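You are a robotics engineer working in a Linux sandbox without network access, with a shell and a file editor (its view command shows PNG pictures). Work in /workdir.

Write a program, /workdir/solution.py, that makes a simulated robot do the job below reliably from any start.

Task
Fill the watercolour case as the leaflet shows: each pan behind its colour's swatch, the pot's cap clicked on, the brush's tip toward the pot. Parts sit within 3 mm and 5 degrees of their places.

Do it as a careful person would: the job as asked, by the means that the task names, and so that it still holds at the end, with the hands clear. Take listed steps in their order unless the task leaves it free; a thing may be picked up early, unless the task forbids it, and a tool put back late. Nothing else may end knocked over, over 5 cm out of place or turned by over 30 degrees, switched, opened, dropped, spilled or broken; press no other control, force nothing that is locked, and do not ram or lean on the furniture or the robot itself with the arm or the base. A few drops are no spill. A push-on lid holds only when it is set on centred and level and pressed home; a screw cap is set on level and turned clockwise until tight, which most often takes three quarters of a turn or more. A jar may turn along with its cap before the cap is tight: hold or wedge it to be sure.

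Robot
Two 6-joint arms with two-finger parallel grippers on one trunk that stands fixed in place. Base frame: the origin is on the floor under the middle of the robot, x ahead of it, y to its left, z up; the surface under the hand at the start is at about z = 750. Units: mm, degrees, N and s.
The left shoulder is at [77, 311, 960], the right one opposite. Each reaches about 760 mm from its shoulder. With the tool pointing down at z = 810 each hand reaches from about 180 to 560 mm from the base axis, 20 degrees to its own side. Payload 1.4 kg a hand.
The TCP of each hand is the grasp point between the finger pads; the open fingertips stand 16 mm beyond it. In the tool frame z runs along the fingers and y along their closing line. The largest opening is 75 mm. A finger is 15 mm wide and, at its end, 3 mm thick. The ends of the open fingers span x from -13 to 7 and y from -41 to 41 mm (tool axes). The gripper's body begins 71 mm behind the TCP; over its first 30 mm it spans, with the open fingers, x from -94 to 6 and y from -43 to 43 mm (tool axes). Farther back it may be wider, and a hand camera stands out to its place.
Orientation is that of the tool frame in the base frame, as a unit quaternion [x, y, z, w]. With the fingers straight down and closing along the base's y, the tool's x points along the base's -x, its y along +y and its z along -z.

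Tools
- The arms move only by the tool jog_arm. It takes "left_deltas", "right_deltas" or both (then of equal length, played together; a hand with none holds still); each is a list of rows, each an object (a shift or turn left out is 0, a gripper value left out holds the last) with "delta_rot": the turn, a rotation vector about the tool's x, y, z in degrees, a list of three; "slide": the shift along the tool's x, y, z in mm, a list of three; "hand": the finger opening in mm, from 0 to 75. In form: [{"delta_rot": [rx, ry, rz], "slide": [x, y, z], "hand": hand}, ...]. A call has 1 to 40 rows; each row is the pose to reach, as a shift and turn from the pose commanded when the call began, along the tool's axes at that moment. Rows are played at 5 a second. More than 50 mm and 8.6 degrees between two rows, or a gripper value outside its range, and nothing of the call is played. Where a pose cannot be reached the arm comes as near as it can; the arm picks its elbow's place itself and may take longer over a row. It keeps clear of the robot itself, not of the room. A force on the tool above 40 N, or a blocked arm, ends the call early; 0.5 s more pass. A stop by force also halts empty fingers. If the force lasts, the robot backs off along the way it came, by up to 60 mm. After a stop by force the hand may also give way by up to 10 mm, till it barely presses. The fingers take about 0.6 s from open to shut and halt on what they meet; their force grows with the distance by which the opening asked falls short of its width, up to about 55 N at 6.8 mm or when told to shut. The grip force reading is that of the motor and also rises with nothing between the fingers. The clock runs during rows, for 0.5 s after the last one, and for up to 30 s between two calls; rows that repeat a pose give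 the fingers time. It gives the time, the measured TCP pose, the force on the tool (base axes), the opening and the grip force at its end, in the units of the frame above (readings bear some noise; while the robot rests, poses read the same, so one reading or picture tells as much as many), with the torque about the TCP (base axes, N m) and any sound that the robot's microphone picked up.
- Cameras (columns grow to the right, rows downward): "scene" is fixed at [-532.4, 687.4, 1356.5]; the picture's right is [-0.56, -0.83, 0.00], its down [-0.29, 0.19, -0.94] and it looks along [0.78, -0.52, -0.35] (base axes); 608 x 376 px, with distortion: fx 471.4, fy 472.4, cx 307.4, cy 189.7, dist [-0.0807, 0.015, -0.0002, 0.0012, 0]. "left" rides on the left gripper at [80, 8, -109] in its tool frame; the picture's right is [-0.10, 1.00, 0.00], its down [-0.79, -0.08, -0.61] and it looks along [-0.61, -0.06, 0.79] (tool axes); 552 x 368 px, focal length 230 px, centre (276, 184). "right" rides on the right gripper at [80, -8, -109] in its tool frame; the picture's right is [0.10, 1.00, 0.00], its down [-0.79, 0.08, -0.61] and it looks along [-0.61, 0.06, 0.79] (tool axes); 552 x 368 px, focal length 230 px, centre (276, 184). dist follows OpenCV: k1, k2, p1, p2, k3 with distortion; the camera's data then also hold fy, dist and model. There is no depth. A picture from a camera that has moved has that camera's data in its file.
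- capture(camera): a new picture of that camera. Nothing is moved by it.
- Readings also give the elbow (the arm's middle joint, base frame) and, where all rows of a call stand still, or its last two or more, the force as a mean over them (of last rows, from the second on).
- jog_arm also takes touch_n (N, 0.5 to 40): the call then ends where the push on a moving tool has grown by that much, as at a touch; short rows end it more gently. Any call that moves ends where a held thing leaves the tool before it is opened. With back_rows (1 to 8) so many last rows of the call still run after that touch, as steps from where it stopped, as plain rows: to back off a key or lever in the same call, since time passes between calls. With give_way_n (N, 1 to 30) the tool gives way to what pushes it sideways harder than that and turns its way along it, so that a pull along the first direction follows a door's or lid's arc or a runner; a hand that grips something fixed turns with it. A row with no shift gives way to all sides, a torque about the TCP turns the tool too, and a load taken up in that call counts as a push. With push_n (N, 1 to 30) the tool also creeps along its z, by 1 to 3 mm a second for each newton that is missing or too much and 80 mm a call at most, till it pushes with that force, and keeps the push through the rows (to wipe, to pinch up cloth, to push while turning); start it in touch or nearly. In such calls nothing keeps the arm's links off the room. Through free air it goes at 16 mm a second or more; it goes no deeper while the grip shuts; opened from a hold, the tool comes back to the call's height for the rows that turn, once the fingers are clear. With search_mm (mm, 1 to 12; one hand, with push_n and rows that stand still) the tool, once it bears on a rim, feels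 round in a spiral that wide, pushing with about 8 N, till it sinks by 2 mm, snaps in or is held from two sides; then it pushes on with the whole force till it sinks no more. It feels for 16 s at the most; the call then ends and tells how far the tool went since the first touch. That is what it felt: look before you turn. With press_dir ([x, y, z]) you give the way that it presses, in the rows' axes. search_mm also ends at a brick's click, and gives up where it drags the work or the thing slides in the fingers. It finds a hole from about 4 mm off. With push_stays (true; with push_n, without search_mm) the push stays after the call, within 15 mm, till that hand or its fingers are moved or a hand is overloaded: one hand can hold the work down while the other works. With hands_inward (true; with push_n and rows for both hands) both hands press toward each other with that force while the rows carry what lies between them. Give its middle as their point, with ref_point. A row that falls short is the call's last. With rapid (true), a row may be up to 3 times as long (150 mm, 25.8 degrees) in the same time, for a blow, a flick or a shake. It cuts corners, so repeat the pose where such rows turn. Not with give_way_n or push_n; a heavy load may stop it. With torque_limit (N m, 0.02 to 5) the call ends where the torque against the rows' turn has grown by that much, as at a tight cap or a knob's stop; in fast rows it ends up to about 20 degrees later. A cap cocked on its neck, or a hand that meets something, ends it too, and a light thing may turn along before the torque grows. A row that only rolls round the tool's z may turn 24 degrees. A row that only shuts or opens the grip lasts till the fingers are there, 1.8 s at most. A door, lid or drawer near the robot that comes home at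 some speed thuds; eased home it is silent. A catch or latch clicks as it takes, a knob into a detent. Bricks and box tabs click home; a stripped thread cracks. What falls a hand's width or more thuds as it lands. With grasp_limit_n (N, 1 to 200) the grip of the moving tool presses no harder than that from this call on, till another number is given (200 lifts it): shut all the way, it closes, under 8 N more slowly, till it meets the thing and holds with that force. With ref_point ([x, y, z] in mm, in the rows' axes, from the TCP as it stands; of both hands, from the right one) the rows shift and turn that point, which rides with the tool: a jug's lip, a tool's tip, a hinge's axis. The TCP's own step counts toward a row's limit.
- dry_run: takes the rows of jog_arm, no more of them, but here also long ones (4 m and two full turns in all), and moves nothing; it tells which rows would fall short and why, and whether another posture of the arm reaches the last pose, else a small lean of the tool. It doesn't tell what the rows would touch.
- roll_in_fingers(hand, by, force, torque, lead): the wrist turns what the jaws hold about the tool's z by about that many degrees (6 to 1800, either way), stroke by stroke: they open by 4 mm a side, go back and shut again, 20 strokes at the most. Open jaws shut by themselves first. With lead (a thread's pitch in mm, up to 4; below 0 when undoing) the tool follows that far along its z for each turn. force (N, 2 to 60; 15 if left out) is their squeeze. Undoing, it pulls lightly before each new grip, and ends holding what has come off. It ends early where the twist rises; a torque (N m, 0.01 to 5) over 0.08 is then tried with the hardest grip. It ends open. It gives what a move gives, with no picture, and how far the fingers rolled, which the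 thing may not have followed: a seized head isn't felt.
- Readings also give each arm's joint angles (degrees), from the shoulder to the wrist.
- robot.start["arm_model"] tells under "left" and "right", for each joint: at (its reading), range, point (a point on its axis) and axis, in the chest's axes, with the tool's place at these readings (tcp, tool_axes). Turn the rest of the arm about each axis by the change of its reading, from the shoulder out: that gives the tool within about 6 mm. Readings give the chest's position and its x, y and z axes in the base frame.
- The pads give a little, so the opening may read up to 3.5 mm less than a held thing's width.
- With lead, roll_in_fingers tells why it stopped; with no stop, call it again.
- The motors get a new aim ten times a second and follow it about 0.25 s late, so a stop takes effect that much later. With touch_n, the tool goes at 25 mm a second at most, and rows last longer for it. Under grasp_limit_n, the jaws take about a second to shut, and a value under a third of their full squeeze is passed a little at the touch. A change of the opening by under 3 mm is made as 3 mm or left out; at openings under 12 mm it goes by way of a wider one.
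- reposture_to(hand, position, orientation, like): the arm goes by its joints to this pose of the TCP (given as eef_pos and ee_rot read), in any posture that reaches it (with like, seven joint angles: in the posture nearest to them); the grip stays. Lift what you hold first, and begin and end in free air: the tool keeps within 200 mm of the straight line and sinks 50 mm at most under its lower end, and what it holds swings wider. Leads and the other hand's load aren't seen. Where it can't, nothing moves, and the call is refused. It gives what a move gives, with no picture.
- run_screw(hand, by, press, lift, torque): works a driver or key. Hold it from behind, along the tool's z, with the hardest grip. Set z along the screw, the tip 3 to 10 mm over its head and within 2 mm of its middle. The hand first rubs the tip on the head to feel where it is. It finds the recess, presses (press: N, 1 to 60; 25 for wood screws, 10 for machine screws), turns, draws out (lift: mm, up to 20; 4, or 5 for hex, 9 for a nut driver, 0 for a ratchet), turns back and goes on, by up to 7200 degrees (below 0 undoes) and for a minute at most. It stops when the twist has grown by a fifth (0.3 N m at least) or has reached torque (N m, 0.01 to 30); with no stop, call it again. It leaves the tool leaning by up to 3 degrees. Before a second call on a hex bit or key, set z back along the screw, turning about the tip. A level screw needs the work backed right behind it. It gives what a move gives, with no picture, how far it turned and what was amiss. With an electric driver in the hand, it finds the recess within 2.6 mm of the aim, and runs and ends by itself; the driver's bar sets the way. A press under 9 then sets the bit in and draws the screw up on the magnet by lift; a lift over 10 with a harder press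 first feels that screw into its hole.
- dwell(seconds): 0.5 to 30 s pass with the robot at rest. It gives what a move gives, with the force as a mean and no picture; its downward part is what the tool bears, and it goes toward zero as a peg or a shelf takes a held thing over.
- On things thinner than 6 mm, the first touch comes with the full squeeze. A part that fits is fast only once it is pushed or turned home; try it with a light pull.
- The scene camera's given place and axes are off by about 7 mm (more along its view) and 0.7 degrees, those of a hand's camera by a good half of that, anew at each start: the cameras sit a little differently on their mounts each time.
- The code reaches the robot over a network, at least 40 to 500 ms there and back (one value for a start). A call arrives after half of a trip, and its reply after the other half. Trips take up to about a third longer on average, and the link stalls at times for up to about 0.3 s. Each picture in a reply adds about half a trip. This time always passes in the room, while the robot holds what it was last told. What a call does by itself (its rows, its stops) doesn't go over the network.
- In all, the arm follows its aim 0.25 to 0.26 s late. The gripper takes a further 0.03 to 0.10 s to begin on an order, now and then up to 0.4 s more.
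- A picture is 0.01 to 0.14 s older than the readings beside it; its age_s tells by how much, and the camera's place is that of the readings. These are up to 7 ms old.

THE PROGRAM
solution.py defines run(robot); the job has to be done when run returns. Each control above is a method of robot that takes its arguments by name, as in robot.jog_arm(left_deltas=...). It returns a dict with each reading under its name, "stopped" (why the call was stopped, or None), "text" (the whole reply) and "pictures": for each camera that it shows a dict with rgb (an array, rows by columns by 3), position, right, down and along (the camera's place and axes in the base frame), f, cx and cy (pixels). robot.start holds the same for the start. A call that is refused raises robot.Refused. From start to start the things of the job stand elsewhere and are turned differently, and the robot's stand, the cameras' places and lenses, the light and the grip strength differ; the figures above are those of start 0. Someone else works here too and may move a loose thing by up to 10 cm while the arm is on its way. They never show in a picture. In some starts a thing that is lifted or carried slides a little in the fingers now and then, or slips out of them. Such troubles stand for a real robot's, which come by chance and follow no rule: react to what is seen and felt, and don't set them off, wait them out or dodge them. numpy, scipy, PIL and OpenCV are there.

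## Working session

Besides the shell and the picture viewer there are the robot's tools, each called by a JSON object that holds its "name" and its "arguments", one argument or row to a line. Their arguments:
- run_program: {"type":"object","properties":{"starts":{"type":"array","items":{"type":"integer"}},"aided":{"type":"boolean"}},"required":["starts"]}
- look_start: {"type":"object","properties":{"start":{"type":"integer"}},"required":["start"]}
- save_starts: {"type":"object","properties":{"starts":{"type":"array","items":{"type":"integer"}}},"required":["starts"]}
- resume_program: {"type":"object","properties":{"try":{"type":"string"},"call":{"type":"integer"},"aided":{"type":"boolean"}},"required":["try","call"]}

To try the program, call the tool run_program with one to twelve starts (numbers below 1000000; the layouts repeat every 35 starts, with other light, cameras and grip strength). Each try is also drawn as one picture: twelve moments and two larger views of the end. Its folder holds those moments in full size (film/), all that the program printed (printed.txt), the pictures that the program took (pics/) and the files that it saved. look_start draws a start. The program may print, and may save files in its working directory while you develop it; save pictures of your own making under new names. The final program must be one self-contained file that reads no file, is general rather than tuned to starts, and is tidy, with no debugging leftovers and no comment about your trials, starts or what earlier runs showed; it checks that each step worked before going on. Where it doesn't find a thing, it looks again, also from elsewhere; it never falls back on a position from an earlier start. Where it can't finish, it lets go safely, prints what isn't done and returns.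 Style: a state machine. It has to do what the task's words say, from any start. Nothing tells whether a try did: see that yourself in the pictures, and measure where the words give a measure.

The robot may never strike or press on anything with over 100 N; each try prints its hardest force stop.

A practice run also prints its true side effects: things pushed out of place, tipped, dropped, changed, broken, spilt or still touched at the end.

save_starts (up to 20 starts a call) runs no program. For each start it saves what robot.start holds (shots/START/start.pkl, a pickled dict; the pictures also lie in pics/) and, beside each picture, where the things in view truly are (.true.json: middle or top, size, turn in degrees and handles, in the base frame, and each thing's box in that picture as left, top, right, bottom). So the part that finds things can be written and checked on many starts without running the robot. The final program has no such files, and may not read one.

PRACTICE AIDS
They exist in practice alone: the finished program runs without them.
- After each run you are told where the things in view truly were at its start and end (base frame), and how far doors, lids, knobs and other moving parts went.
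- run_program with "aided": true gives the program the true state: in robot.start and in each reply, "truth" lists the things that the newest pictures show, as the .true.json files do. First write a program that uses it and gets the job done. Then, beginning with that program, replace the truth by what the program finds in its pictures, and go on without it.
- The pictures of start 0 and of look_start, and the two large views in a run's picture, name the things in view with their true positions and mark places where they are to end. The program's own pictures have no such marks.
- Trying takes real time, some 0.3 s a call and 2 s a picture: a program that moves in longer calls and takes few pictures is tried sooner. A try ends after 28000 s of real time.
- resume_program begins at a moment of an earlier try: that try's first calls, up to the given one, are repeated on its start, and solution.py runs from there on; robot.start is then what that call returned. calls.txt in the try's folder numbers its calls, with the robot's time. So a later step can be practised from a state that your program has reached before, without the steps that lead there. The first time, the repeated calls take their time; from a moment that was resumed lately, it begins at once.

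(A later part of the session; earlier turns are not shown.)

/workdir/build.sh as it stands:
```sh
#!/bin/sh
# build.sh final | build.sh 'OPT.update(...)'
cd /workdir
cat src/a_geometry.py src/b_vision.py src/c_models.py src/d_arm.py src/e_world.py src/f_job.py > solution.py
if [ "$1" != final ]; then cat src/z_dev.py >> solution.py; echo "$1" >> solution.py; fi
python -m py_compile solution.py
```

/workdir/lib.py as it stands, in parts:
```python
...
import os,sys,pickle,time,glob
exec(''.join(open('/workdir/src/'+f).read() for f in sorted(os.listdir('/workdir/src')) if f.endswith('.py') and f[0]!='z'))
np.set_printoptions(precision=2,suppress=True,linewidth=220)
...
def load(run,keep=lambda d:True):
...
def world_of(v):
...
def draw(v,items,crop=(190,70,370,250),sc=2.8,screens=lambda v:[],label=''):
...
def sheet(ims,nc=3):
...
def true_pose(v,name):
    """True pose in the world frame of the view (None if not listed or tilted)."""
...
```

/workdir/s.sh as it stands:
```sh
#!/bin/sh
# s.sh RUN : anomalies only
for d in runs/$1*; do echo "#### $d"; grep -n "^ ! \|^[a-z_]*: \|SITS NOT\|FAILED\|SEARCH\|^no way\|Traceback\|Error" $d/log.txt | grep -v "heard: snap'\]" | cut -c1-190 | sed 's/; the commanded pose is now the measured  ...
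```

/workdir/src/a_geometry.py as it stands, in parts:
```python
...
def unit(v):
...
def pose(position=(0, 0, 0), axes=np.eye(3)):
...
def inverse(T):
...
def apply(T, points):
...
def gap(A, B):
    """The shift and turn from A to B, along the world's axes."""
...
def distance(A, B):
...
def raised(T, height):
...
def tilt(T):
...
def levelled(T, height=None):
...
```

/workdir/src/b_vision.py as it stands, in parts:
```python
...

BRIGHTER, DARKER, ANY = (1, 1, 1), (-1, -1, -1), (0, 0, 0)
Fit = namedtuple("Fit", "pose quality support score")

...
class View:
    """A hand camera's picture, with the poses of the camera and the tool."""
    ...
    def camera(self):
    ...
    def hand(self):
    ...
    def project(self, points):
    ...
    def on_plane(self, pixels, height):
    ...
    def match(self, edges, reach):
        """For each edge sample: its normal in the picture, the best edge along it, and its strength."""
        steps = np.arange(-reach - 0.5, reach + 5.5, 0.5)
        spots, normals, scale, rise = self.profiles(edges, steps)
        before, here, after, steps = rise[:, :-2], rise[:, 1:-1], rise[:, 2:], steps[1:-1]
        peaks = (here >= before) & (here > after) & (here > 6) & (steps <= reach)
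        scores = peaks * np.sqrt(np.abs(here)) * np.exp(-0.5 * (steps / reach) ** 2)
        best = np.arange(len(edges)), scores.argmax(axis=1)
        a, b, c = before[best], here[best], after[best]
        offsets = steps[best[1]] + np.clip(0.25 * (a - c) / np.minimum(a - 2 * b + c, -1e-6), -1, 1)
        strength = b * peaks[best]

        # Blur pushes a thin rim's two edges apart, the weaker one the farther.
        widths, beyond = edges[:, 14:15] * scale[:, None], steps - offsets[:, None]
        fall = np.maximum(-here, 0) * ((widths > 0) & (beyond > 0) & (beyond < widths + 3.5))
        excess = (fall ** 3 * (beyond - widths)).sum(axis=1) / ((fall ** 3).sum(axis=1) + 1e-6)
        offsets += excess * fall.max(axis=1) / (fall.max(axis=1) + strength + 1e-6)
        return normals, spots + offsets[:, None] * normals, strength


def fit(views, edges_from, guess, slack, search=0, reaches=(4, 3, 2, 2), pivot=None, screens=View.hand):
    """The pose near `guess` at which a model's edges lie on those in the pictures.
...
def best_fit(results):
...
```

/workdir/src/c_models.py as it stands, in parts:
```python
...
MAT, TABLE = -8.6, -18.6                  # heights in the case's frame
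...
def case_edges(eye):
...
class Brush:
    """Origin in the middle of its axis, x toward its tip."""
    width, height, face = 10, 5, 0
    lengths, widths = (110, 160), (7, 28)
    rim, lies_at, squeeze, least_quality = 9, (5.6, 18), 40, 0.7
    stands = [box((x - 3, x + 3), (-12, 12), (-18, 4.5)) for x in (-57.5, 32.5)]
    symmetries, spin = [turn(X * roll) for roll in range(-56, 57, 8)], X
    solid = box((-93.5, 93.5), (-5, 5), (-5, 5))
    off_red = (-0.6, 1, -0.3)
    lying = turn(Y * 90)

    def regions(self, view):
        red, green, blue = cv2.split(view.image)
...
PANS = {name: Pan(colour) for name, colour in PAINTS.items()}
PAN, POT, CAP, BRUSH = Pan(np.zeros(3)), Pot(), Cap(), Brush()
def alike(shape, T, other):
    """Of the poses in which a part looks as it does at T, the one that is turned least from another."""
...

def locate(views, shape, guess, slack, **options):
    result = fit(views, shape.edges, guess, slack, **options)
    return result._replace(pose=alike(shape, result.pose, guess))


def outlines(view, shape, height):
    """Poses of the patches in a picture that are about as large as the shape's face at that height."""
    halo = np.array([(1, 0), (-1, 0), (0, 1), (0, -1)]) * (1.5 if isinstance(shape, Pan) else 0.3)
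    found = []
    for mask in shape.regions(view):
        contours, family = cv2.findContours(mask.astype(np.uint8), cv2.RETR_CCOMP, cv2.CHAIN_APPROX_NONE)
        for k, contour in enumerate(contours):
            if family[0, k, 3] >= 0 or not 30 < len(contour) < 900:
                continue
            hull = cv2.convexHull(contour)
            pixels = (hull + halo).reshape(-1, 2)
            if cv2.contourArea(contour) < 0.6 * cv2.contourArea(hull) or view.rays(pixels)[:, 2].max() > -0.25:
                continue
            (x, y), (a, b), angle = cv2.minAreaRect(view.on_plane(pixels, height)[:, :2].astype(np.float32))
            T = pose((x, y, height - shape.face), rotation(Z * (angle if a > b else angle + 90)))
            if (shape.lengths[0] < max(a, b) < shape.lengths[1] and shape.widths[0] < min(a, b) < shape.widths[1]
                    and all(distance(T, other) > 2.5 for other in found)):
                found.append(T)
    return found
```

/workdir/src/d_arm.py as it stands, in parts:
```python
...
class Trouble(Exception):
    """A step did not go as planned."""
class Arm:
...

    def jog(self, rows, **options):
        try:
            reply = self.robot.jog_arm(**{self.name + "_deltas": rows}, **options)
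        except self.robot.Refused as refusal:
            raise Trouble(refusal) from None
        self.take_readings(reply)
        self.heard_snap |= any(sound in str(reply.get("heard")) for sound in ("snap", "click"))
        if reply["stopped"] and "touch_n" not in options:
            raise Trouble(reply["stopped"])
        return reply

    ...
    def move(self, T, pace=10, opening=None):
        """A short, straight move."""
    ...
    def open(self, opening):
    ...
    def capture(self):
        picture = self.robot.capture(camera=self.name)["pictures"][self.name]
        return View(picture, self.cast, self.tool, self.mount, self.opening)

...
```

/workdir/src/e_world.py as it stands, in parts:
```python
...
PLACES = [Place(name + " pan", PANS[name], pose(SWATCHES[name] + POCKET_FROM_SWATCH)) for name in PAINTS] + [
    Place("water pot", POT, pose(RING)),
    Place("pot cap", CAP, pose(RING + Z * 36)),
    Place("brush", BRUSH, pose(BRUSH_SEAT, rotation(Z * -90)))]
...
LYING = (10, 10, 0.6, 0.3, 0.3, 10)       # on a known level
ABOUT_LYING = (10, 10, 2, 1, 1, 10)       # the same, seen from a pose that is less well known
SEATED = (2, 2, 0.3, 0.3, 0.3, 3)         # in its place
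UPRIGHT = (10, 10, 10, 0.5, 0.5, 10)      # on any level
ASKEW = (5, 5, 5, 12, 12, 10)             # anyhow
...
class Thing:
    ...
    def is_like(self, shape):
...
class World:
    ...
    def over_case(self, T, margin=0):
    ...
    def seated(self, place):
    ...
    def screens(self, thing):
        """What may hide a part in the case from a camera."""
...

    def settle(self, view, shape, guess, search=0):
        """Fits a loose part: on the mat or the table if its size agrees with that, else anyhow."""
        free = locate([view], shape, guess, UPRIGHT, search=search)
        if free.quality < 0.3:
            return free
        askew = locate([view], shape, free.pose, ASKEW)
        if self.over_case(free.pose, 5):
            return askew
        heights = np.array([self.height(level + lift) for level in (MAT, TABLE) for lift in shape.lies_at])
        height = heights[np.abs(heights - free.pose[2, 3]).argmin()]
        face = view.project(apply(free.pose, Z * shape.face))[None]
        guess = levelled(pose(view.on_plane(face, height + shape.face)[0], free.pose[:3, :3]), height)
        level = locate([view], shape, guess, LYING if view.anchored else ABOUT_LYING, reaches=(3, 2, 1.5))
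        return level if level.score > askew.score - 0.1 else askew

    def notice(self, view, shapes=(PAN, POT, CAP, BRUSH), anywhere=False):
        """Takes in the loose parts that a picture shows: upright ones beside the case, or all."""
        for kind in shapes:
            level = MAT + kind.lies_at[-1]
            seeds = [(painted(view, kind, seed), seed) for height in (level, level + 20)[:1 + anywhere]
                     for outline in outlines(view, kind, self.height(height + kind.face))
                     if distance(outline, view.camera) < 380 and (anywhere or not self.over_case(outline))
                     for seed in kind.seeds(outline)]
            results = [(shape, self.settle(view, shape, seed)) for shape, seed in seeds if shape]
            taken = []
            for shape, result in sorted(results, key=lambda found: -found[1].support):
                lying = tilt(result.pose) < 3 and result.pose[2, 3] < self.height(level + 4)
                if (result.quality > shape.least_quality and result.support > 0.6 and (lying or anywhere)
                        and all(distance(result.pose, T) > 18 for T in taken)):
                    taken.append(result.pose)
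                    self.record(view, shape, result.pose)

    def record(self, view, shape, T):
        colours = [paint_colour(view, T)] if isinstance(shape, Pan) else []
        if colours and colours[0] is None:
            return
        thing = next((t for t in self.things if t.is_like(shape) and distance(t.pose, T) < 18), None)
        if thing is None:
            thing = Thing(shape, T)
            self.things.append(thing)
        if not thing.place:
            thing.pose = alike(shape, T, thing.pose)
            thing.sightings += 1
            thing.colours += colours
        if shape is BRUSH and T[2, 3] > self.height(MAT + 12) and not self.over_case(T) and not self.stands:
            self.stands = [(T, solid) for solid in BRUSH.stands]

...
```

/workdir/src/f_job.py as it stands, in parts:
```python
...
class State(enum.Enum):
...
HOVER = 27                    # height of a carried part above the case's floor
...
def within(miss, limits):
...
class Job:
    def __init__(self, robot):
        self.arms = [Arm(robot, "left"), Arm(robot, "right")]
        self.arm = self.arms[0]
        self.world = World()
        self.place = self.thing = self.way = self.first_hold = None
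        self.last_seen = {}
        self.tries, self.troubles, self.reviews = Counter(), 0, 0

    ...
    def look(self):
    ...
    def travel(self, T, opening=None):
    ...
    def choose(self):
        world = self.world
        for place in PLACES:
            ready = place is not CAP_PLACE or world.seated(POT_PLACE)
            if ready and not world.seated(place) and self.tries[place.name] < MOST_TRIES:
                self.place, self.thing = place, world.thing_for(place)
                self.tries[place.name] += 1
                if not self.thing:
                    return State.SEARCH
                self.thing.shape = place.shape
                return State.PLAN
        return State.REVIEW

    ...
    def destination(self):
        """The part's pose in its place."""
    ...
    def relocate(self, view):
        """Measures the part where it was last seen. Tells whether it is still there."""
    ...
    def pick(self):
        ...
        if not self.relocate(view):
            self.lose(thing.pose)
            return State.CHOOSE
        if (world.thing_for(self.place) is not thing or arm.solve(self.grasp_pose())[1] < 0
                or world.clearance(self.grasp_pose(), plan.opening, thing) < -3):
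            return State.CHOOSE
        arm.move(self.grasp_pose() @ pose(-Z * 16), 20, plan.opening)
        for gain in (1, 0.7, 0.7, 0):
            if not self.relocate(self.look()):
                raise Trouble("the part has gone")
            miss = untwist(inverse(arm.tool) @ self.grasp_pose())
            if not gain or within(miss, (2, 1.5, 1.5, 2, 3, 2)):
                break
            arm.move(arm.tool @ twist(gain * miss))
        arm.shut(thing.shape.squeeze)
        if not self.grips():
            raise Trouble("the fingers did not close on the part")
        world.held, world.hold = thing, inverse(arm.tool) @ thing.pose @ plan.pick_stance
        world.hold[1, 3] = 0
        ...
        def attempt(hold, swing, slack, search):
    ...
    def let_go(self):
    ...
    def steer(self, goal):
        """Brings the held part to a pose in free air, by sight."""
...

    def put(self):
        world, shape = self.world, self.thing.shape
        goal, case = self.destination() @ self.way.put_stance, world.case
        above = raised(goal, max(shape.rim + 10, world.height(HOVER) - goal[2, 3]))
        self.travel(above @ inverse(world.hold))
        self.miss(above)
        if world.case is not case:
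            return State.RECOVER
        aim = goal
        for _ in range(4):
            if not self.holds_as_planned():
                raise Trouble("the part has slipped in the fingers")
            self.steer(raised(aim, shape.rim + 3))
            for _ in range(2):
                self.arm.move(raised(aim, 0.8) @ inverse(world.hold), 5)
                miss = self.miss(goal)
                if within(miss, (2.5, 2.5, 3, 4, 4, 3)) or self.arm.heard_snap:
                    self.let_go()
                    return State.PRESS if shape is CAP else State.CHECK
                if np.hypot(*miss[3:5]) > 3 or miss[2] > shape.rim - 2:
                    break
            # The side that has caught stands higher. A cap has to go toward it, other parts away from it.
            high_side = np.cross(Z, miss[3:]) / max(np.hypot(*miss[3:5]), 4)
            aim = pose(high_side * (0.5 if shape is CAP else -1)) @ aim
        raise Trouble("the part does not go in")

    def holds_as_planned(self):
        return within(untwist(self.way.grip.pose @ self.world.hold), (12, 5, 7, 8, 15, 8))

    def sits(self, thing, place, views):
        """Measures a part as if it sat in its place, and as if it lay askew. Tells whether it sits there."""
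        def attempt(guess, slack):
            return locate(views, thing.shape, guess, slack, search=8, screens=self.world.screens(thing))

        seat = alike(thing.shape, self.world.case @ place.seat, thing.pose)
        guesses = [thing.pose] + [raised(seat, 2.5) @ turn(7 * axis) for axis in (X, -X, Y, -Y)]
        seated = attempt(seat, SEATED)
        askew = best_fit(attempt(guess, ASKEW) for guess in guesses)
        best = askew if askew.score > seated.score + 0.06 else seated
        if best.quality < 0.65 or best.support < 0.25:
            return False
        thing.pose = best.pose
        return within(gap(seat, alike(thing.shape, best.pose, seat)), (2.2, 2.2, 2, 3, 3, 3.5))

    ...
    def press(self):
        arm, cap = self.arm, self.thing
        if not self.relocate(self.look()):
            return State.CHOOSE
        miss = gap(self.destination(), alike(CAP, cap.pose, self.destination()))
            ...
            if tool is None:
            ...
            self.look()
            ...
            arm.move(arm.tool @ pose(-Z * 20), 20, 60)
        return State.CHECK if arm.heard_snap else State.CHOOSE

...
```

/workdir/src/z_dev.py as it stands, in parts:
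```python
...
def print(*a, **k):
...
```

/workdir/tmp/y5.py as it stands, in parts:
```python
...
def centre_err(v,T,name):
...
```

```bash
cd /workdir && python - <<'EOF'
def sub(p,old,new):
    s=open(p).read(); assert s.count(old)==1,(p,old,s.count(old)); open(p,'w').write(s.replace(old,new))
def between(p,a,b,new):
    s=open(p).read(); i=s.index(a); j=s.index(b,i); open(p,'w').write(s[:i]+new+s[j:])
E,F,C,D='src/e_world.py','src/f_job.py','src/c_models.py','src/d_arm.py'
sub(C,'''def outlines(view, shape, height):''','''def likelier(shape, level, askew, margin):
    """Of a level fit and a free one, the free one only if it is clearly better and stands clearly higher."""
    corners = shape.solid.corners
    rise = (apply(alike(shape, askew.pose, level.pose), corners) - apply(level.pose, corners))[:, 2].max()
    return askew if rise > 3.5 and askew.score > level.score + margin else level


def outlines(view, shape, height):''')
sub(C,"rim, lies_at, squeeze, least_quality = 9, (5.6, 18), 40, 0.7","rim, lies_at, squeeze, least_quality = 10, (5.6, 18), 40, 0.7")
between(E,"    def settle(self","    def notice(self",'''    def nearest_level(self, shape, T):
        """The height at which a loose part would lie, on the mat or the table."""
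        heights = [self.height(level + lift) for level in (MAT, TABLE) for lift in shape.lies_at]
        return min(heights, key=lambda height: abs(height - T[2, 3]))

    def settle(self, view, shape, guess, search=0):
        """Fits a loose part: on the mat or the table if its size agrees with that, else anyhow."""
        free = locate([view], shape, guess, UPRIGHT, search=search)
        if free.quality < 0.3:
            return free
        askew = locate([view], shape, free.pose, ASKEW)
        if self.over_case(free.pose, 5):
            return askew
        height, face = self.nearest_level(shape, free.pose), view.project(apply(free.pose, Z * shape.face))
        guess = levelled(pose(view.on_plane(face[None], height + shape.face)[0], free.pose[:3, :3]), height)
        level = locate([view], shape, guess, LYING if view.anchored else ABOUT_LYING, reaches=(3, 2, 1.5))
        return likelier(shape, level, askew, 0.1)

''')
sub(E,"self.record(view, shape, result.pose)","self.record(view, shape, result.pose, lying)")
sub(E,"def record(self, view, shape, T):","def record(self, view, shape, T, lying):")
sub(E,"""        thing = next((t for t in self.things if t.is_like(shape)""","""        if lying and not self.over_case(T):
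            T = levelled(T, self.nearest_level(shape, T))
        thing = next((t for t in self.things if t.is_like(shape)""")
between(F,"    def put(self):","    def holds_as_planned",'''    def lower(self, aim, goal):
        """Lowers the held part for as long as it sinks. Gives how it is then off its place, None if it is in."""
        shape, height = self.thing.shape, np.inf
        for _ in range(3):
            self.arm.move(raised(aim, 0.8) @ inverse(self.world.hold), 5)
            miss = self.miss(goal)
            if within(miss, (2.5, 2.5, 0.65 * shape.rim, 4, 4, 3)) or shape is CAP and self.arm.heard_snap:
                return None
            if miss[2] > height - 1 or np.hypot(*miss[3:5]) > 3:
                break
            height = miss[2]
        return miss

    def put(self):
        world, shape = self.world, self.thing.shape
        goal, case = self.destination() @ self.way.put_stance, world.case
        above = raised(goal, max(shape.rim + 10, world.height(HOVER) - goal[2, 3]))
        self.travel(above @ inverse(world.hold))
        self.miss(above)
        if world.case is not case:
            return State.RECOVER
        aim = goal
        for _ in range(3):
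            if not self.holds_as_planned():
                raise Trouble("the part has slipped in the fingers")
            self.steer(raised(aim, shape.rim + 3))
            miss = self.lower(aim, goal)
            if miss is None:
                self.let_go()
                return State.PRESS if shape is CAP else State.CHECK
            # The side that has caught stands higher. A cap has to go toward it, other parts away from it.
            high_side = np.cross(Z, miss[3:]) / max(np.hypot(*miss[3:5]), 4)
            aim = pose(high_side * (0.5 if shape is CAP else -1)) @ aim
        raise Trouble("the part does not go in")

''')
between(F,"        seated = attempt(seat, SEATED)","        if best.quality < 0.65 or",'''        best = likelier(thing.shape, attempt(seat, SEATED), best_fit(attempt(T, ASKEW) for T in guesses), 0.06)
''')
sub(F,"if best.quality < 0.65 or best.support < 0.25:","if best.quality < 0.6 or best.support < 0.25:")
sub(F,"ready = place is not CAP_PLACE or world.seated(POT_PLACE)","ready = place is not CAP_PLACE or world.seated(POT_PLACE) and not self.clicked")
sub(F,"        return State.CHECK if arm.heard_snap else State.CHOOSE","        self.clicked = arm.heard_snap\n        return State.CHECK if self.clicked else State.CHOOSE")
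sub(F,"        self.last_seen = {}\n","        self.last_seen, self.clicked = {}, False\n")
sub(F,"""        if not self.relocate(self.look()):
            return State.CHOOSE
        miss = gap(self.destination(), alike""","""        if not self.relocate(self.look()) and not arm.heard_snap:
            return State.CHOOSE
        miss = gap(self.destination(), alike""")
sub(D,"""        self.heard_snap |= any(sound in str(reply.get("heard")) for sound in ("snap", "click"))
""","""        self.listen(reply)
""")
sub(D,"    def jog(self, rows","""    def listen(self, reply):
        self.heard_snap |= any(sound in str(reply.get("heard")) for sound in ("snap", "click"))

    def jog(self, rows""")
sub(D,"""        picture = self.robot.capture(camera=self.name)["pictures"][self.name]
        return View(picture, self""","""        reply = self.robot.capture(camera=self.name)
        self.listen(reply)
        return View(reply["pictures"][self.name], self""")
EOF
./build.sh pass
```

```text
(no output)
```

{"name": "run_program", "arguments": {
  "starts": [17,18,25,31],
  "aided": true
}}

```text
start 17: the program ran to its end; ended at 895 s after 541 calls; force stops 0; side effects: none; picture: runs/014_start17/film.png
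truly, at the start (base frame, mm): yellow paint pan middle [570.0, -195.0, 769.0], turned -93.0 degrees; beige paint pan middle [480.0, 258.0, 769.0], turned -165.0 degrees; orange paint pan middle [490.0, -329.0, 769.0], turned -87.0 degrees; red paint pan middle [561.0, 330.0, 769.0], turned -159.0 degrees; pink paint pan middle [490.0, 195.0, 769.0], turned -100.0 degrees; purple paint pan middle [570.0, -262.0, 769.0], turned -82.0 degrees; blue paint pan middle [577.0, 269.0, 769.0], turned 148.0 degrees; teal paint pan middle [570.0, -329.0, 769.0], turned -92.0 degrees; green paint pan middle [490.0, -195.0, 769.0], turned -88.0 degrees; brown paint pan middle [570.0, 195.0, 769.0], turned -84.0 degrees; grey paint pan middle [490.0, -262.0, 769.0], turned -98.0 degrees; black paint pan middle [490.0, 329.0, 769.0], turned -99.0 degrees; water pot middle [666.0, -222.0, 782.0], turned 177.0 degrees; mop brush middle [670.0, 257.0, 778.0], turned 55.0 degrees; pot cap middle [660.0, -300.0, 767.0], turned -90.0 degrees; watercolour case middle [570.0, 0.0, 775.0], turned -90.0 degrees
truly, at the end (base frame, mm): yellow paint pan middle [594.0, 113.0, 777.0], turned -90.0 degrees; beige paint pan middle [595.0, 81.0, 777.0], turned -90.0 degrees; orange paint pan middle [595.0, 49.0, 777.0], turned -90.0 degrees; red paint pan middle [594.0, 17.0, 777.0], turned -90.0 degrees; pink paint pan middle [594.0, -15.0, 777.0], turned -90.0 degrees; purple paint pan middle [594.0, -48.0, 777.0], turned -90.0 degrees; blue paint pan middle [525.0, 113.0, 777.0], turned 90.0 degrees; teal paint pan middle [525.0, 81.0, 777.0], turned -90.0 degrees; green paint pan middle [525.0, 49.0, 777.0], turned -90.0 degrees; brown paint pan middle [525.0, 17.0, 777.0], turned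 -90.0 degrees; grey paint pan middle [525.0, -15.0, 777.0], turned -90.0 degrees; black paint pan middle [524.0, -48.0, 777.0], turned -90.0 degrees; water pot middle [597.0, -101.0, 790.0], turned 169.0 degrees; mop brush middle [640.0, -10.0, 786.0], turned 180.0 degrees; pot cap middle [597.0, -101.0, 811.0], turned -62.0 degrees
The case is filled.
calls 541 pics 222 cpu 106 troubles 0

start 18: the program ran to its end; ended at 791 s after 491 calls; force stops 0; side effects: none; picture: runs/014_start18/film.png
truly, at the start (base frame, mm): yellow paint pan middle [520.0, -345.0, 769.0], turned -93.0 degrees; beige paint pan middle [440.0, 112.0, 769.0], turned -89.0 degrees; orange paint pan middle [440.0, -479.0, 769.0], turned -87.0 degrees; red paint pan middle [520.0, 179.0, 769.0], turned -83.0 degrees; pink paint pan middle [440.0, 45.0, 769.0], turned -100.0 degrees; purple paint pan middle [520.0, -412.0, 769.0], turned -82.0 degrees; blue paint pan middle [519.0, 102.0, 769.0], turned -28.0 degrees; teal paint pan middle [520.0, -479.0, 769.0], turned -92.0 degrees; green paint pan middle [440.0, -345.0, 769.0], turned -88.0 degrees; brown paint pan middle [520.0, 45.0, 769.0], turned -84.0 degrees; grey paint pan middle [427.0, -423.0, 769.0], turned 6.0 degrees; black paint pan middle [427.0, 160.0, 769.0], turned 102.0 degrees; water pot middle [610.0, -365.0, 782.0], turned -90.0 degrees; mop brush middle [620.0, 107.0, 778.0], turned 54.0 degrees; pot cap middle [610.0, -450.0, 767.0], turned -90.0 degrees; watercolour case middle [520.0, -150.0, 775.0], turned -90.0 degrees
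truly, at the end (base frame, mm): yellow paint pan middle [544.0, -37.0, 777.0], turned -90.0 degrees; beige paint pan middle [544.0, -69.0, 777.0], turned -90.0 degrees; orange paint pan middle [544.0, -101.0, 777.0], turned -90.0 degrees; red paint pan middle [544.0, -133.0, 777.0], turned -90.0 degrees; pink paint pan middle [544.0, -165.0, 777.0], turned -90.0 degrees; purple paint pan middle [544.0, -198.0, 777.0], turned -90.0 degrees; blue paint pan middle [474.0, -37.0, 777.0], turned -90.0 degrees; teal paint pan middle [474.0, -69.0, 777.0], turned -90.0 degrees; green paint pan middle [474.0, -101.0, 777.0], turned -90.0 degrees; brown paint pan middle [474.0, -133.0, 777.0], turned -90.0 degrees; grey paint pan middle [474.0, -165.0, 777.0], turned 90.0 degrees; black paint pan middle [474.0, -198.0, 777.0], turned 90.0 degrees; water pot middle [546.0, -251.0, 790.0], turned -59.0 degrees; mop brush middle [590.0, -157.0, 786.0], turned 180.0 degrees; pot cap middle [546.0, -251.0, 811.0], turned -64.0 degrees; blue t-shirt middle [392.0, 641.0, 760.0], its own corners (two of the hem, then the upper outer ends) [[192.0, 792.0, 752.0], [215.0, 480.0, 752.0], [505.0, 429.0, 754.0], [489.0, 814.0, 751.0]], the middle of its top edge [500.0, 641.0, 752.0], 56% lying open
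The case is filled.
calls 491 pics 207 cpu 107 troubles 1

start 25: the program ran to its end; ended at 754 s after 486 calls; force stops 0; side effects: none; picture: runs/014_start25/film.png
truly, at the start (base frame, mm): yellow paint pan middle [570.0, -195.0, 769.0], turned -93.0 degrees; beige paint pan middle [490.0, 262.0, 769.0], turned -89.0 degrees; orange paint pan middle [490.0, -329.0, 769.0], turned -87.0 degrees; red paint pan middle [570.0, 329.0, 769.0], turned -83.0 degrees; pink paint pan middle [490.0, 195.0, 769.0], turned -100.0 degrees; purple paint pan middle [555.0, -247.0, 769.0], turned -154.0 degrees; blue paint pan middle [570.0, 262.0, 769.0], turned -94.0 degrees; teal paint pan middle [570.0, -329.0, 769.0], turned -92.0 degrees; green paint pan middle [490.0, -195.0, 769.0], turned -88.0 degrees; brown paint pan middle [570.0, 195.0, 769.0], turned -84.0 degrees; grey paint pan middle [490.0, -262.0, 769.0], turned -98.0 degrees; black paint pan middle [490.0, 329.0, 769.0], turned -99.0 degrees; water pot middle [673.0, -198.0, 782.0], turned 135.0 degrees; mop brush middle [670.0, 257.0, 778.0], turned 55.0 degrees; pot cap middle [660.0, -300.0, 767.0], turned -90.0 degrees; blue t-shirt middle [442.0, 791.0, 760.0], its own corners (two of the hem, then the upper outer ends) [[242.0, 942.0, 752.0], [265.0, 630.0, 752.0], [554.0, 579.0, 754.0], [539.0, 964.0, 751.0]], the middle of its top edge [550.0, 792.0, 752.0], 56% lying open
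truly, at the end (base frame, mm): yellow paint pan middle [594.0, 113.0, 777.0], turned -90.0 degrees; beige paint pan middle [595.0, 81.0, 777.0], turned -90.0 degrees; orange paint pan middle [595.0, 49.0, 777.0], turned -90.0 degrees; red paint pan middle [594.0, 17.0, 777.0], turned -90.0 degrees; pink paint pan middle [595.0, -15.0, 777.0], turned -90.0 degrees; purple paint pan middle [594.0, -48.0, 777.0], turned -90.0 degrees; blue paint pan middle [525.0, 113.0, 777.0], turned -90.0 degrees; teal paint pan middle [525.0, 81.0, 777.0], turned -90.0 degrees; green paint pan middle [525.0, 49.0, 777.0], turned -90.0 degrees; brown paint pan middle [525.0, 17.0, 777.0], turned -90.0 degrees; grey paint pan middle [525.0, -15.0, 777.0], turned -90.0 degrees; black paint pan middle [525.0, -48.0, 777.0], turned -90.0 degrees; water pot middle [597.0, -101.0, 790.0], turned 119.0 degrees; mop brush middle [640.0, -10.0, 786.0], turned 180.0 degrees; pot cap middle [597.0, -101.0, 811.0], turned -20.0 degrees; sliding lid middle [387.0, -256.0, 586.0], turned -90.0 degrees
The case is filled.
calls 486 pics 195 cpu 91 troubles 0

start 31: the program ran to its end; ended at 919 s after 535 calls; force stops 0; side effects: none; picture: runs/014_start31/film.png
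truly, at the start (base frame, mm): yellow paint pan middle [520.0, -145.0, 769.0], turned -93.0 degrees; beige paint pan middle [441.0, 299.0, 769.0], turned -159.0 degrees; orange paint pan middle [459.0, -280.0, 769.0], turned -82.0 degrees; red paint pan middle [524.0, 365.0, 769.0], turned -162.0 degrees; pink paint pan middle [440.0, 245.0, 769.0], turned -100.0 degrees; purple paint pan middle [520.0, -212.0, 769.0], turned -82.0 degrees; blue paint pan middle [520.0, 312.0, 769.0], turned -94.0 degrees; teal paint pan middle [520.0, -279.0, 769.0], turned -92.0 degrees; green paint pan middle [456.0, -127.0, 769.0], turned 44.0 degrees; brown paint pan middle [520.0, 245.0, 769.0], turned -84.0 degrees; grey paint pan middle [440.0, -212.0, 769.0], turned -98.0 degrees; black paint pan middle [440.0, 379.0, 769.0], turned -99.0 degrees; water pot middle [603.0, -150.0, 782.0], turned 78.0 degrees; mop brush middle [620.0, 307.0, 778.0], turned 54.0 degrees; pot cap middle [610.0, -250.0, 767.0], turned -90.0 degrees
truly, at the end (base frame, mm): yellow paint pan middle [544.0, 163.0, 777.0], turned -90.0 degrees; beige paint pan middle [544.0, 131.0, 777.0], turned 90.0 degrees; orange paint pan middle [544.0, 99.0, 777.0], turned -90.0 degrees; red paint pan middle [544.0, 67.0, 777.0], turned 90.0 degrees; pink paint pan middle [544.0, 35.0, 777.0], turned -90.0 degrees; purple paint pan middle [544.0, 3.0, 777.0], turned -91.0 degrees; blue paint pan middle [474.0, 163.0, 777.0], turned -90.0 degrees; teal paint pan middle [474.0, 131.0, 777.0], turned -90.0 degrees; green paint pan middle [474.0, 99.0, 777.0], turned 90.0 degrees; brown paint pan middle [474.0, 67.0, 777.0], turned -90.0 degrees; grey paint pan middle [474.0, 35.0, 777.0], turned -90.0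 degrees; black paint pan middle [474.0, 3.0, 777.0], turned -90.0 degrees; water pot middle [546.0, -51.0, 790.0], turned 62.0 degrees; mop brush middle [590.0, 42.0, 786.0], turned 180.0 degrees; pot cap middle [546.0, -51.0, 811.0], turned -57.0 degrees
The case is filled.
calls 535 pics 215 cpu 128 troubles 2
```

```bash
cd /workdir && ./s.sh 014; ls runs/014_start31 | head -20; grep -c SLIP runs/014*/log.txt
```

```text
#### runs/014_start17
269:   #466 none q0.93 s0.01 RELOC FAILED [89.9 -303.4 -8.6 131.5] t0 q0.00/0.00 fz-8.6 miss [0.4 -0.1 46.8] err[14.9 65.6 0.0]
311:   #537 A1.4 q0.90 s0.63 SITS NOT pink pan [-6.1 -2.8 5.3 -2.3 0.5 0.0] q0.82/0.69 seated 0.52 askew 0.69 err[-6.1 -2.6 5.9]
#### runs/014_start18
133:   #212 none q0.69 s0.01 RELOC FAILED [-3.6 255.3 -11.2 61.9] t0 q1.00/0.90 fz-11.2 miss [-0.3 -1.6 16.0] err[-66.6 -31.6 -2.6]
134:pick: the part has gone
138:   #215 none q0.59 s0.03 RELOC FAILED [-3.6 255.3 -11.2 61.9] t0 q0.00/0.00 fz-11.2 miss [0.8 0.8 46.4] err[-66.6 -31.6 -2.6]
139:== SEARCH blue pan #215 t 338.7
164:   #263 A0.5 q0.96 s0.70 SITS NOT blue pan [-4.1 -0.3 4.7 -1.3 3.3 0.0] q1.00/0.87 seated 0.70 askew 0.87 err[-3.5 0.0 5.2]
293:   #481 A2.8 q0.91 s0.42 SITS NOT brush [-2.8 -0.3 0.1 0.0 0.0 0.1] q0.70/0.43 seated 0.43 askew 0.48 err[-0.3 1.3 0.1] TILT90
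#### runs/014_start25
45:   #62 none q0.57 s0.22 RELOC FAILED [-158.9 -7.9 -17.1 0.3] t0 q0.23/0.14 fz-17.0 miss [-2.3 1.7 49.8] err[-5.9 -65.0 1.5]
283:   #482 A2.2 q0.95 s0.68 SITS NOT pink pan [-0.5 -0.6 -0.1 0.0 0.0 -0.2] q0.62/0.55 seated 0.43 askew 0.89 err[-1.6 -0.7 0.5]
#### runs/014_start31
120:put: out of reach
124:put: out of reach
292:   #492 A1.1 q0.88 s0.46 SITS NOT brush [-2.3 0.9 0.1 0.0 0.0 -0.7] q0.97/0.58 seated 0.58 askew 0.59 err[0.9 -1.2 -1.9] TILT93
293:   #494 A1.9 q0.92 s0.34 SITS NOT brush [-3.2 2.8 0.1 0.0 0.1 -3.1] q0.91/0.50 seated 0.50 askew 0.55 err[2.8 -0.3 -1.9] TILT93
294:   #496 A0.9 q0.95 s0.44 SITS NOT brush [-3.4 0.3 2.3 0.0 2.6 -0.7] q0.80/0.47 seated 0.39 askew 0.47 err[0.3 -0.1 0.3] TILT93
313:   #528 A0.5 q0.98 s0.73 SITS NOT pink pan [0.2 -6.2 -0.1 0.1 -0.1 0.0] q0.64/0.52 seated 0.52 askew 0.88 err[0.1 -6.4 0.5]
calls.txt
film
film.png
log.txt
pics
printed.txt
rec.pkl
solution.py
views.pkl
runs/014_start17/log.txt:3
runs/014_start18/log.txt:1
runs/014_start25/log.txt:1
runs/014_start31/log.txt:2
```

```bash
cd /workdir && sed -n '112,132p;280,292p' runs/014_start31/log.txt | cut -c1-150; cat > tmp/y2.py <<'EOF'
exec(open('/workdir/lib.py').read())
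ims=[]
for run,n,name in (('014_start17',537,'pink pan'),('014_start25',482,'pink pan'),('014_start31',528,'pink pan'),('014_start18',263,'blue pan')):
    v=load(run,lambda d:d['n']==n)[n]; w=world_of(v); p=next(p for p in PLACES if p.name==name); seat=w.case@p.seat
    th=min(w.things,key=lambda t:distance(t.pose,seat))
    c=v.project(apply(seat,Z*9)).astype(int); crop=(c[0]-60,c[1]-50,c[0]+60,c[1]+40)
    for s in (0,8): f=locate([v],p.shape,seat,SEATED,search=s,screens=w.screens(th)); print(run,s,gap(seat,f.pose),np.array(f[1:]))
    im=draw(v,[(seat,p.shape.edges),(w.case,lambda v,e:case_edges(e))],crop=crop,sc=5,screens=w.screens(th)); ims.append(im)
sheet(ims,2)
EOF
OMP_NUM_THREADS=1 python tmp/y2.py
```

```text
   #180 A1.1 q0.79 s0.43 reloc [-79.3 195.3 -8.3 169.8] t0 q1.00/0.80 fz-7.5 miss [-2.3 1.6 44.5] err[0.6 0.4 0.3]
   #182 A1.3 q0.73 s0.30 reloc [-79.8 195.6 -8.4 170.0] t0 q0.97/0.81 fz-8.3 miss [0.1 -0.3 18.7] err[0.2 0.6 0.2]
   #184 A0.6 q0.81 s0.27 reloc [-80.1 195.7 -8.5 169.9] t0 q0.89/0.78 fz-8.2 miss [-0.2 0.8 0.3] err[-0.1 0.7 0.1]
   #186 A0.5 q0.80 s0.29 hold [0.8 -0.3 0.0] q0.92/0.74 w 26.4 err[-0.7 1.0 -0.5]
== PUT pink pan #187 t 308.6
   #189 A1.1 q0.97 s0.56 hold [0.8 -0.3 -0.1] q0.91/0.76 at [-0.6 -0.7 28.1 -0.2 0.2 -0.2] err[-0.5 0.2 -0.3]
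   #191 A0.2 q0.98 s0.54 hold [1.2 -0.6 -0.3] q0.93/0.77 at [-1.2 1.4 8.6 0.5 0.4 -0.2] err[-1.3 0.1 0.2]
   #193 A0.6 q0.97 s0.55 SLIP [-0.8 -2.6 5.7] q0.93/0.77 at [3.2 -0.4 12.5 0.0 -6.0 0.2] err[0.3 0.6 2.1]
put: out of reach
== RECOVER pink pan #193 t 317.5
   #196 A1.7 q0.95 s0.78
== PUT pink pan #196 t 322.9
put: out of reach
== RECOVER pink pan #196 t 322.9
== SET_ASIDE pink pan #197 t 325.3
   #204 none q0.66 s0.17 reloc [-160.4 -43.1 -18.8 3.2] t1 q1.00/0.86 fz-18.0 err[-0.6 -5.1 -0.2]
== PLAN pink pan left cost 4.1 pitch 18 open 41  cpu 0.5
== PICK pink pan #204 t 335.8
   #206 none q0.66 s0.17 reloc [-160.4 -43.1 -18.8 3.2] t1 q1.00/0.87 fz-18.6 miss [-0.5 -0.6 44.9] err[-0.6 -5.1 -0.2]
   #208 none q0.60 s0.14 reloc [-159.0 -41.5 -20.0 3.4] t0 q1.00/0.90 fz-20.4 miss [-0.3 2.5 18.8] err[0.9 -3.5 -1.4]
   #210 A1.9 q0.86 s0.13 reloc [-159.5 -39.8 -18.5 3.7] t0 q0.89/0.68 fz-17.4 miss [-0.5 -0.4 -0.2] err[0.4 -1.8 0.1]
   #471 A4.2 q0.90 s0.46 sits pot cap [-0.1 0.1 -0.1 0.0 0.1 0.0] q1.00/0.92 seated 0.92 askew 0.97 err[-0.4 -0.1 0.5]
== PLAN brush left cost 1.0 pitch 4 open 24  -10.0 16.0 24.0 cpu 16.0
== PICK brush #471 t 763.5
   #475 none q0.73 s0.04 reloc [101.4 259.0 10.2 -90.3] t0 q0.95/0.62 fz9.7 miss [1.4 -1.5 45.6] err[1.4 2.0 0.8] TILT90
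   #477 none q0.84 s0.03 reloc [101.4 257.3 10.4 -90.3] t0 q0.77/0.55 fz11.0 miss [-0.9 1.9 16.0] err[1.4 0.3 1.0] TILT90
   #479 none q0.83 s0.03 reloc [102.1 255.8 10.3 -90.4] t0 q0.70/0.48 fz11.7 miss [-0.1 -0.6 1.0] err[2.1 -1.2 0.9] TILT90
   #481 none q0.83 s0.03 hold [-0.3 1.2 -0.2] q0.70/0.47 w 8.6 err[0.6 -1.0 -0.4] TILT90
== PUT brush #482 t 800.9
   #484 A1.6 q0.90 s0.41 hold [-0.3 1.4 -0.1] q0.75/0.44 at [-0.4 -0.8 22.8 -0.4 0.0 -0.2] err[0.7 -2.3 -0.2] TILT90
   #486 A1.2 q0.88 s0.39 hold [-0.3 1.3 -0.1] q0.70/0.40 at [-0.1 0.4 12.6 -0.2 -0.3 0.2] err[0.9 -3.1 -0.4] TILT91
   #488 A0.9 q0.89 s0.38 hold [-0.1 1.8 -0.6] q0.70/0.43 at [0.4 1.1 3.1 0.8 -0.1 0.5] err[0.4 -2.4 -0.9] TILT92
== CHECK brush #491 t 814.9
   #492 A1.1 q0.88 s0.46 SITS NOT brush [-2.3 0.9 0.1 0.0 0.0 -0.7] q0.97/0.58 seated 0.58 askew 0.59 err[0.9 -1.2 -1.9] TILT93
014_start17 0 [-0.48  0.18  0.04  0.01 -0.1  -0.25] [1.   1.   0.87]
014_start17 8 [-0.45 -6.13 -0.03  0.06 -0.09  1.01] [0.65 0.65 0.52]
014_start25 0 [-0.29  0.11  0.05  0.01 -0.09 -0.13] [1.   1.   0.85]
014_start25 8 [-0.23 -5.05  0.01  0.07 -0.09  0.68] [0.35 0.35 0.38]
014_start31 0 [-0.19  0.03  0.06  0.01 -0.1  -0.31] [1.   1.   0.89]
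014_start31 8 [-0.45 -6.28 -0.04  0.07 -0.07 -0.03] [0.66 0.66 0.52]
014_start18 0 [-0.5   0.26  0.1   0.03  0.05 -0.12] [0.72 0.72 0.7 ]
014_start18 8 [-0.5   0.26  0.1   0.03  0.05 -0.12] [0.72 0.72 0.7 ]
```

View /workdir/tmp/a.png

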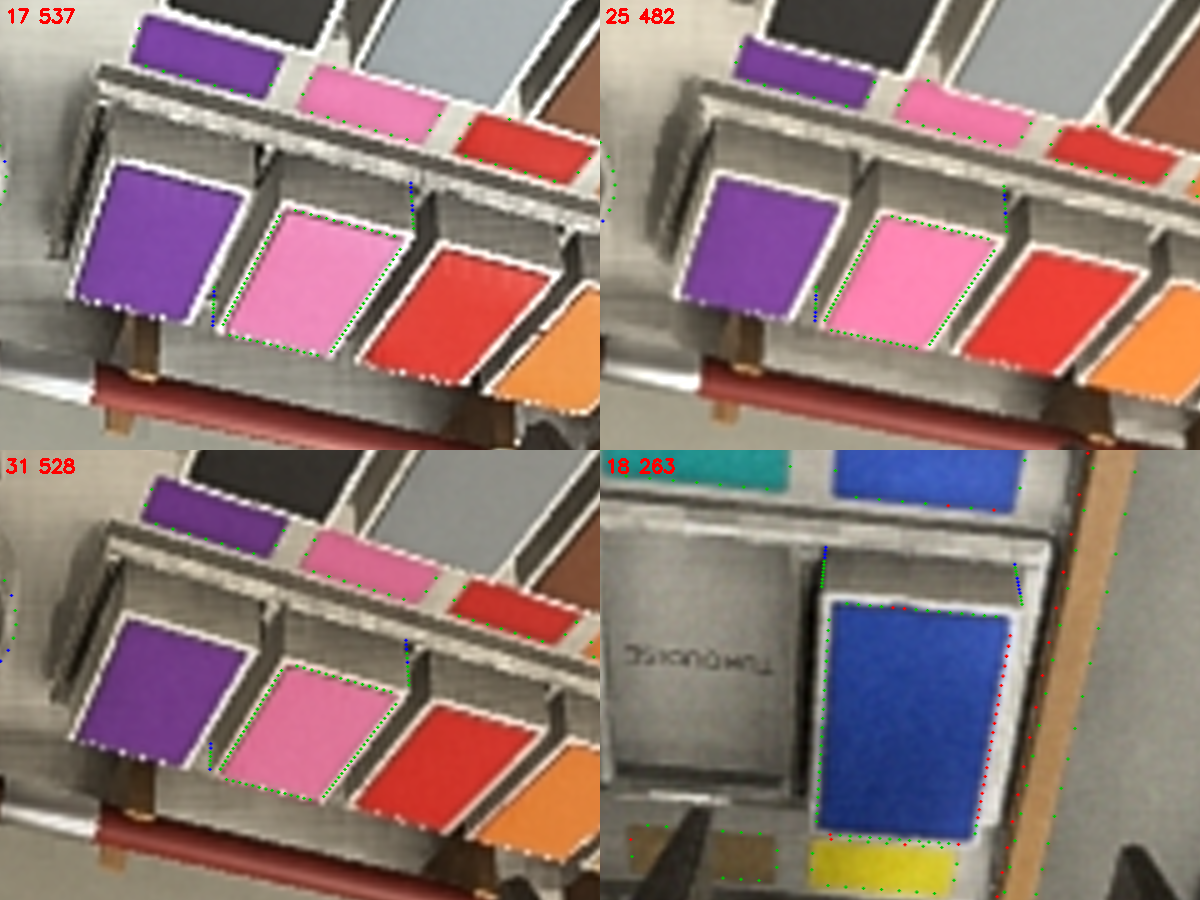

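```bash
cd /workdir && cat > ed.py <<'EOF'
def sub(p,old,new):
    s=open(p).read(); assert s.count(old)==1,(p,old,s.count(old)); open(p,'w').write(s.replace(old,new))
def between(p,a,b,new):
    s=open(p).read(); i=s.index(a); j=s.index(b,i); open(p,'w').write(s[:i]+new+s[j:])
A,B,C,D,E,F,G=('/workdir/src/'+n+'.py' for n in 'a_geometry b_vision c_models d_arm e_world f_job z_dev'.split())
EOF
python - <<'EOF'
from ed import *
sub(C,'''def locate(views, shape, guess, slack, **options):
    result = fit(views, shape.edges, guess, slack, **options)
''','''def locate(views, shape, guess, slack, search=0, **options):
    result = best_fit(fit(views, shape.edges, guess, slack, reach, **options) for reach in {0, search})
''')
sub(B,"        offsets += excess * fall","        excess = np.minimum(excess, np.maximum(LIM - widths[:, 0], 0.3))\n        offsets += excess * fall")
sub(B,"BRIGHTER, DARKER, ANY =","LIM = 3\nBRIGHTER, DARKER, ANY =")
EOF
cat > tmp/y7.py <<'EOF'
exec(open('/workdir/lib.py').read())
VS=[]
for run in sys.argv[1:]:
    for n,v in load(run,lambda d:d['anchored'] and d['state'] in('check','pick') and 'pan' in d['place']).items():
        T=true_pose(v,v.d['place'])
        if T is None or distance(T,v.camera)>215 or v.d['hold'] is not None: continue
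        v.T=T; v.shape=PANS[v.d['place'][:-4]]; w=world_of(v); v.sc=w.screens(min(w.things,key=lambda t:distance(t.pose,T))); VS.append(v)
for LIM in (9,3.5,3,2.5,2):
    R=[]
    for v in VS:
        f=locate([v],v.shape,v.T,ASKEW,screens=v.sc); l=locate([v],v.shape,v.T,LYING,screens=v.sc); r=unit(v.T[:3,3]-v.camera[:3,3])
        R.append((v.d['state']=='check',gap(v.T,f.pose)[:3]@r,tilt(f.pose),f.score-l.score,l.score,l.quality))
    R=np.array(R)
    for c in (0,1): r=R[R[:,0]==c]; print(LIM,c,len(r),'mean',r[:,1:].mean(0),'sd depth %.2f'%r[:,1].std(),'max',np.abs(r[:,1:4]).max(0))
EOF
export OMP_NUM_THREADS=1; (timeout 570 python tmp/y7.py 014_start17 014_start18 013_start22 > tmp/o1.txt 2>&1 &  timeout 570 python tmp/y7.py 014_start25 014_start31 013_start2 > tmp/o2.txt 2>&1; wait); cat tmp/o1.txt tmp/o2.txt
cat > tmp/y6.py <<'EOF'
exec(open('/workdir/tmp/y5.py').read().split("if __name__")[0])
ims=[]
for run,n in (('014_start31',494),('013_start2',634),('014_start18',483)):
    v=load(run,lambda d:d['n']==n)[n]; w=world_of(v)
    f=locate([v],BRUSH,v.d['thing'],ASKEW,search=8); T=f.pose; print(run,n,centre_err(v,T,'brush'),f[1:])
    P=v.project(apply(T,[(-100,0,0),(100,0,0)])); c=P.mean(0).astype(int); print(P)
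    ims.append(draw(v,[(T,BRUSH.edges)],crop=(max(c[0]-170,0),c[1]-60,max(c[0]-170,0)+340,c[1]+50),sc=4,screens=lambda v:v.hand()))
sheet(ims,1)
EOF
python tmp/y6.py | cut -c1-200
```

```text
9 0 96 mean [-0.45  0.73  0.02  0.82  0.95] sd depth 1.19 max [4.59 4.31 0.13]
9 1 41 mean [-0.28  1.03  0.02  0.87  0.96] sd depth 1.87 max [5.67 4.3  0.14]
3.5 0 96 mean [-0.44  0.74  0.02  0.83  0.95] sd depth 1.19 max [4.59 4.31 0.13]
3.5 1 41 mean [-0.14  1.01  0.02  0.88  0.98] sd depth 1.65 max [4.2  4.3  0.12]
3 0 96 mean [-0.42  0.72  0.03  0.82  0.95] sd depth 1.19 max [4.65 4.31 0.14]
3 1 41 mean [0.07 0.96 0.02 0.88 0.98] sd depth 1.49 max [4.45 4.3  0.13]
2.5 0 96 mean [-0.27  0.73  0.03  0.82  0.95] sd depth 1.31 max [4.55 4.31 0.18]
2.5 1 41 mean [0.42 0.92 0.02 0.88 0.98] sd depth 1.51 max [4.97 4.36 0.18]
2 0 96 mean [0.26 0.76 0.03 0.81 0.95] sd depth 1.54 max [4.91 4.31 0.2 ]
2 1 41 mean [1.17 0.8  0.04 0.87 0.97] sd depth 1.61 max [5.58 4.5  0.21]
9 0 105 mean [-0.05  0.81  0.02  0.82  0.95] sd depth 1.22 max [3.9  7.44 0.12]
9 1 38 mean [-0.37  1.29  0.01  0.89  0.97] sd depth 1.10 max [5.76 5.53 0.11]
3.5 0 105 mean [-0.05  0.81  0.02  0.82  0.95] sd depth 1.22 max [3.9  7.46 0.12]
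3.5 1 38 mean [-0.29  1.27  0.01  0.89  0.98] sd depth 0.87 max [3.74 5.45 0.1 ]
3 0 105 mean [-0.04  0.8   0.02  0.82  0.95] sd depth 1.22 max [3.9  7.43 0.13]
3 1 38 mean [-0.22  1.26  0.01  0.9   0.98] sd depth 0.78 max [2.73 5.48 0.1 ]
2.5 0 105 mean [0.14 0.84 0.02 0.81 0.95] sd depth 1.34 max [4.26 7.78 0.17]
2.5 1 38 mean [0.   1.22 0.01 0.9  0.98] sd depth 0.73 max [2.24 5.36 0.1 ]
2 0 105 mean [0.65 0.92 0.03 0.8  0.94] sd depth 1.63 max [5.52 7.79 0.21]
2 1 38 mean [0.59 1.12 0.02 0.89 0.98] sd depth 0.91 max [3.15 5.07 0.14]
014_start31 494 [ 1.64 -0.23 -0.79] (np.float64(0.9021739130434783), np.float64(0.8736842105263158), np.float64(0.505702253981755))
[[401.71  79.21]
 [199.71 158.77]]
013_start2 634 [-1.28 -0.03  2.23] (np.float64(0.9120879120879121), np.float64(0.8736842105263158), np.float64(0.6069508914974866))
[[348.92 170.87]
 [157.19  59.98]]
014_start18 483 [-0.36  0.06  1.67] (np.float64(0.8875), np.float64(0.7395833333333334), np.float64(0.5569113699082776))
[[351.97 168.9 ]
 [154.85  51.39]]
```

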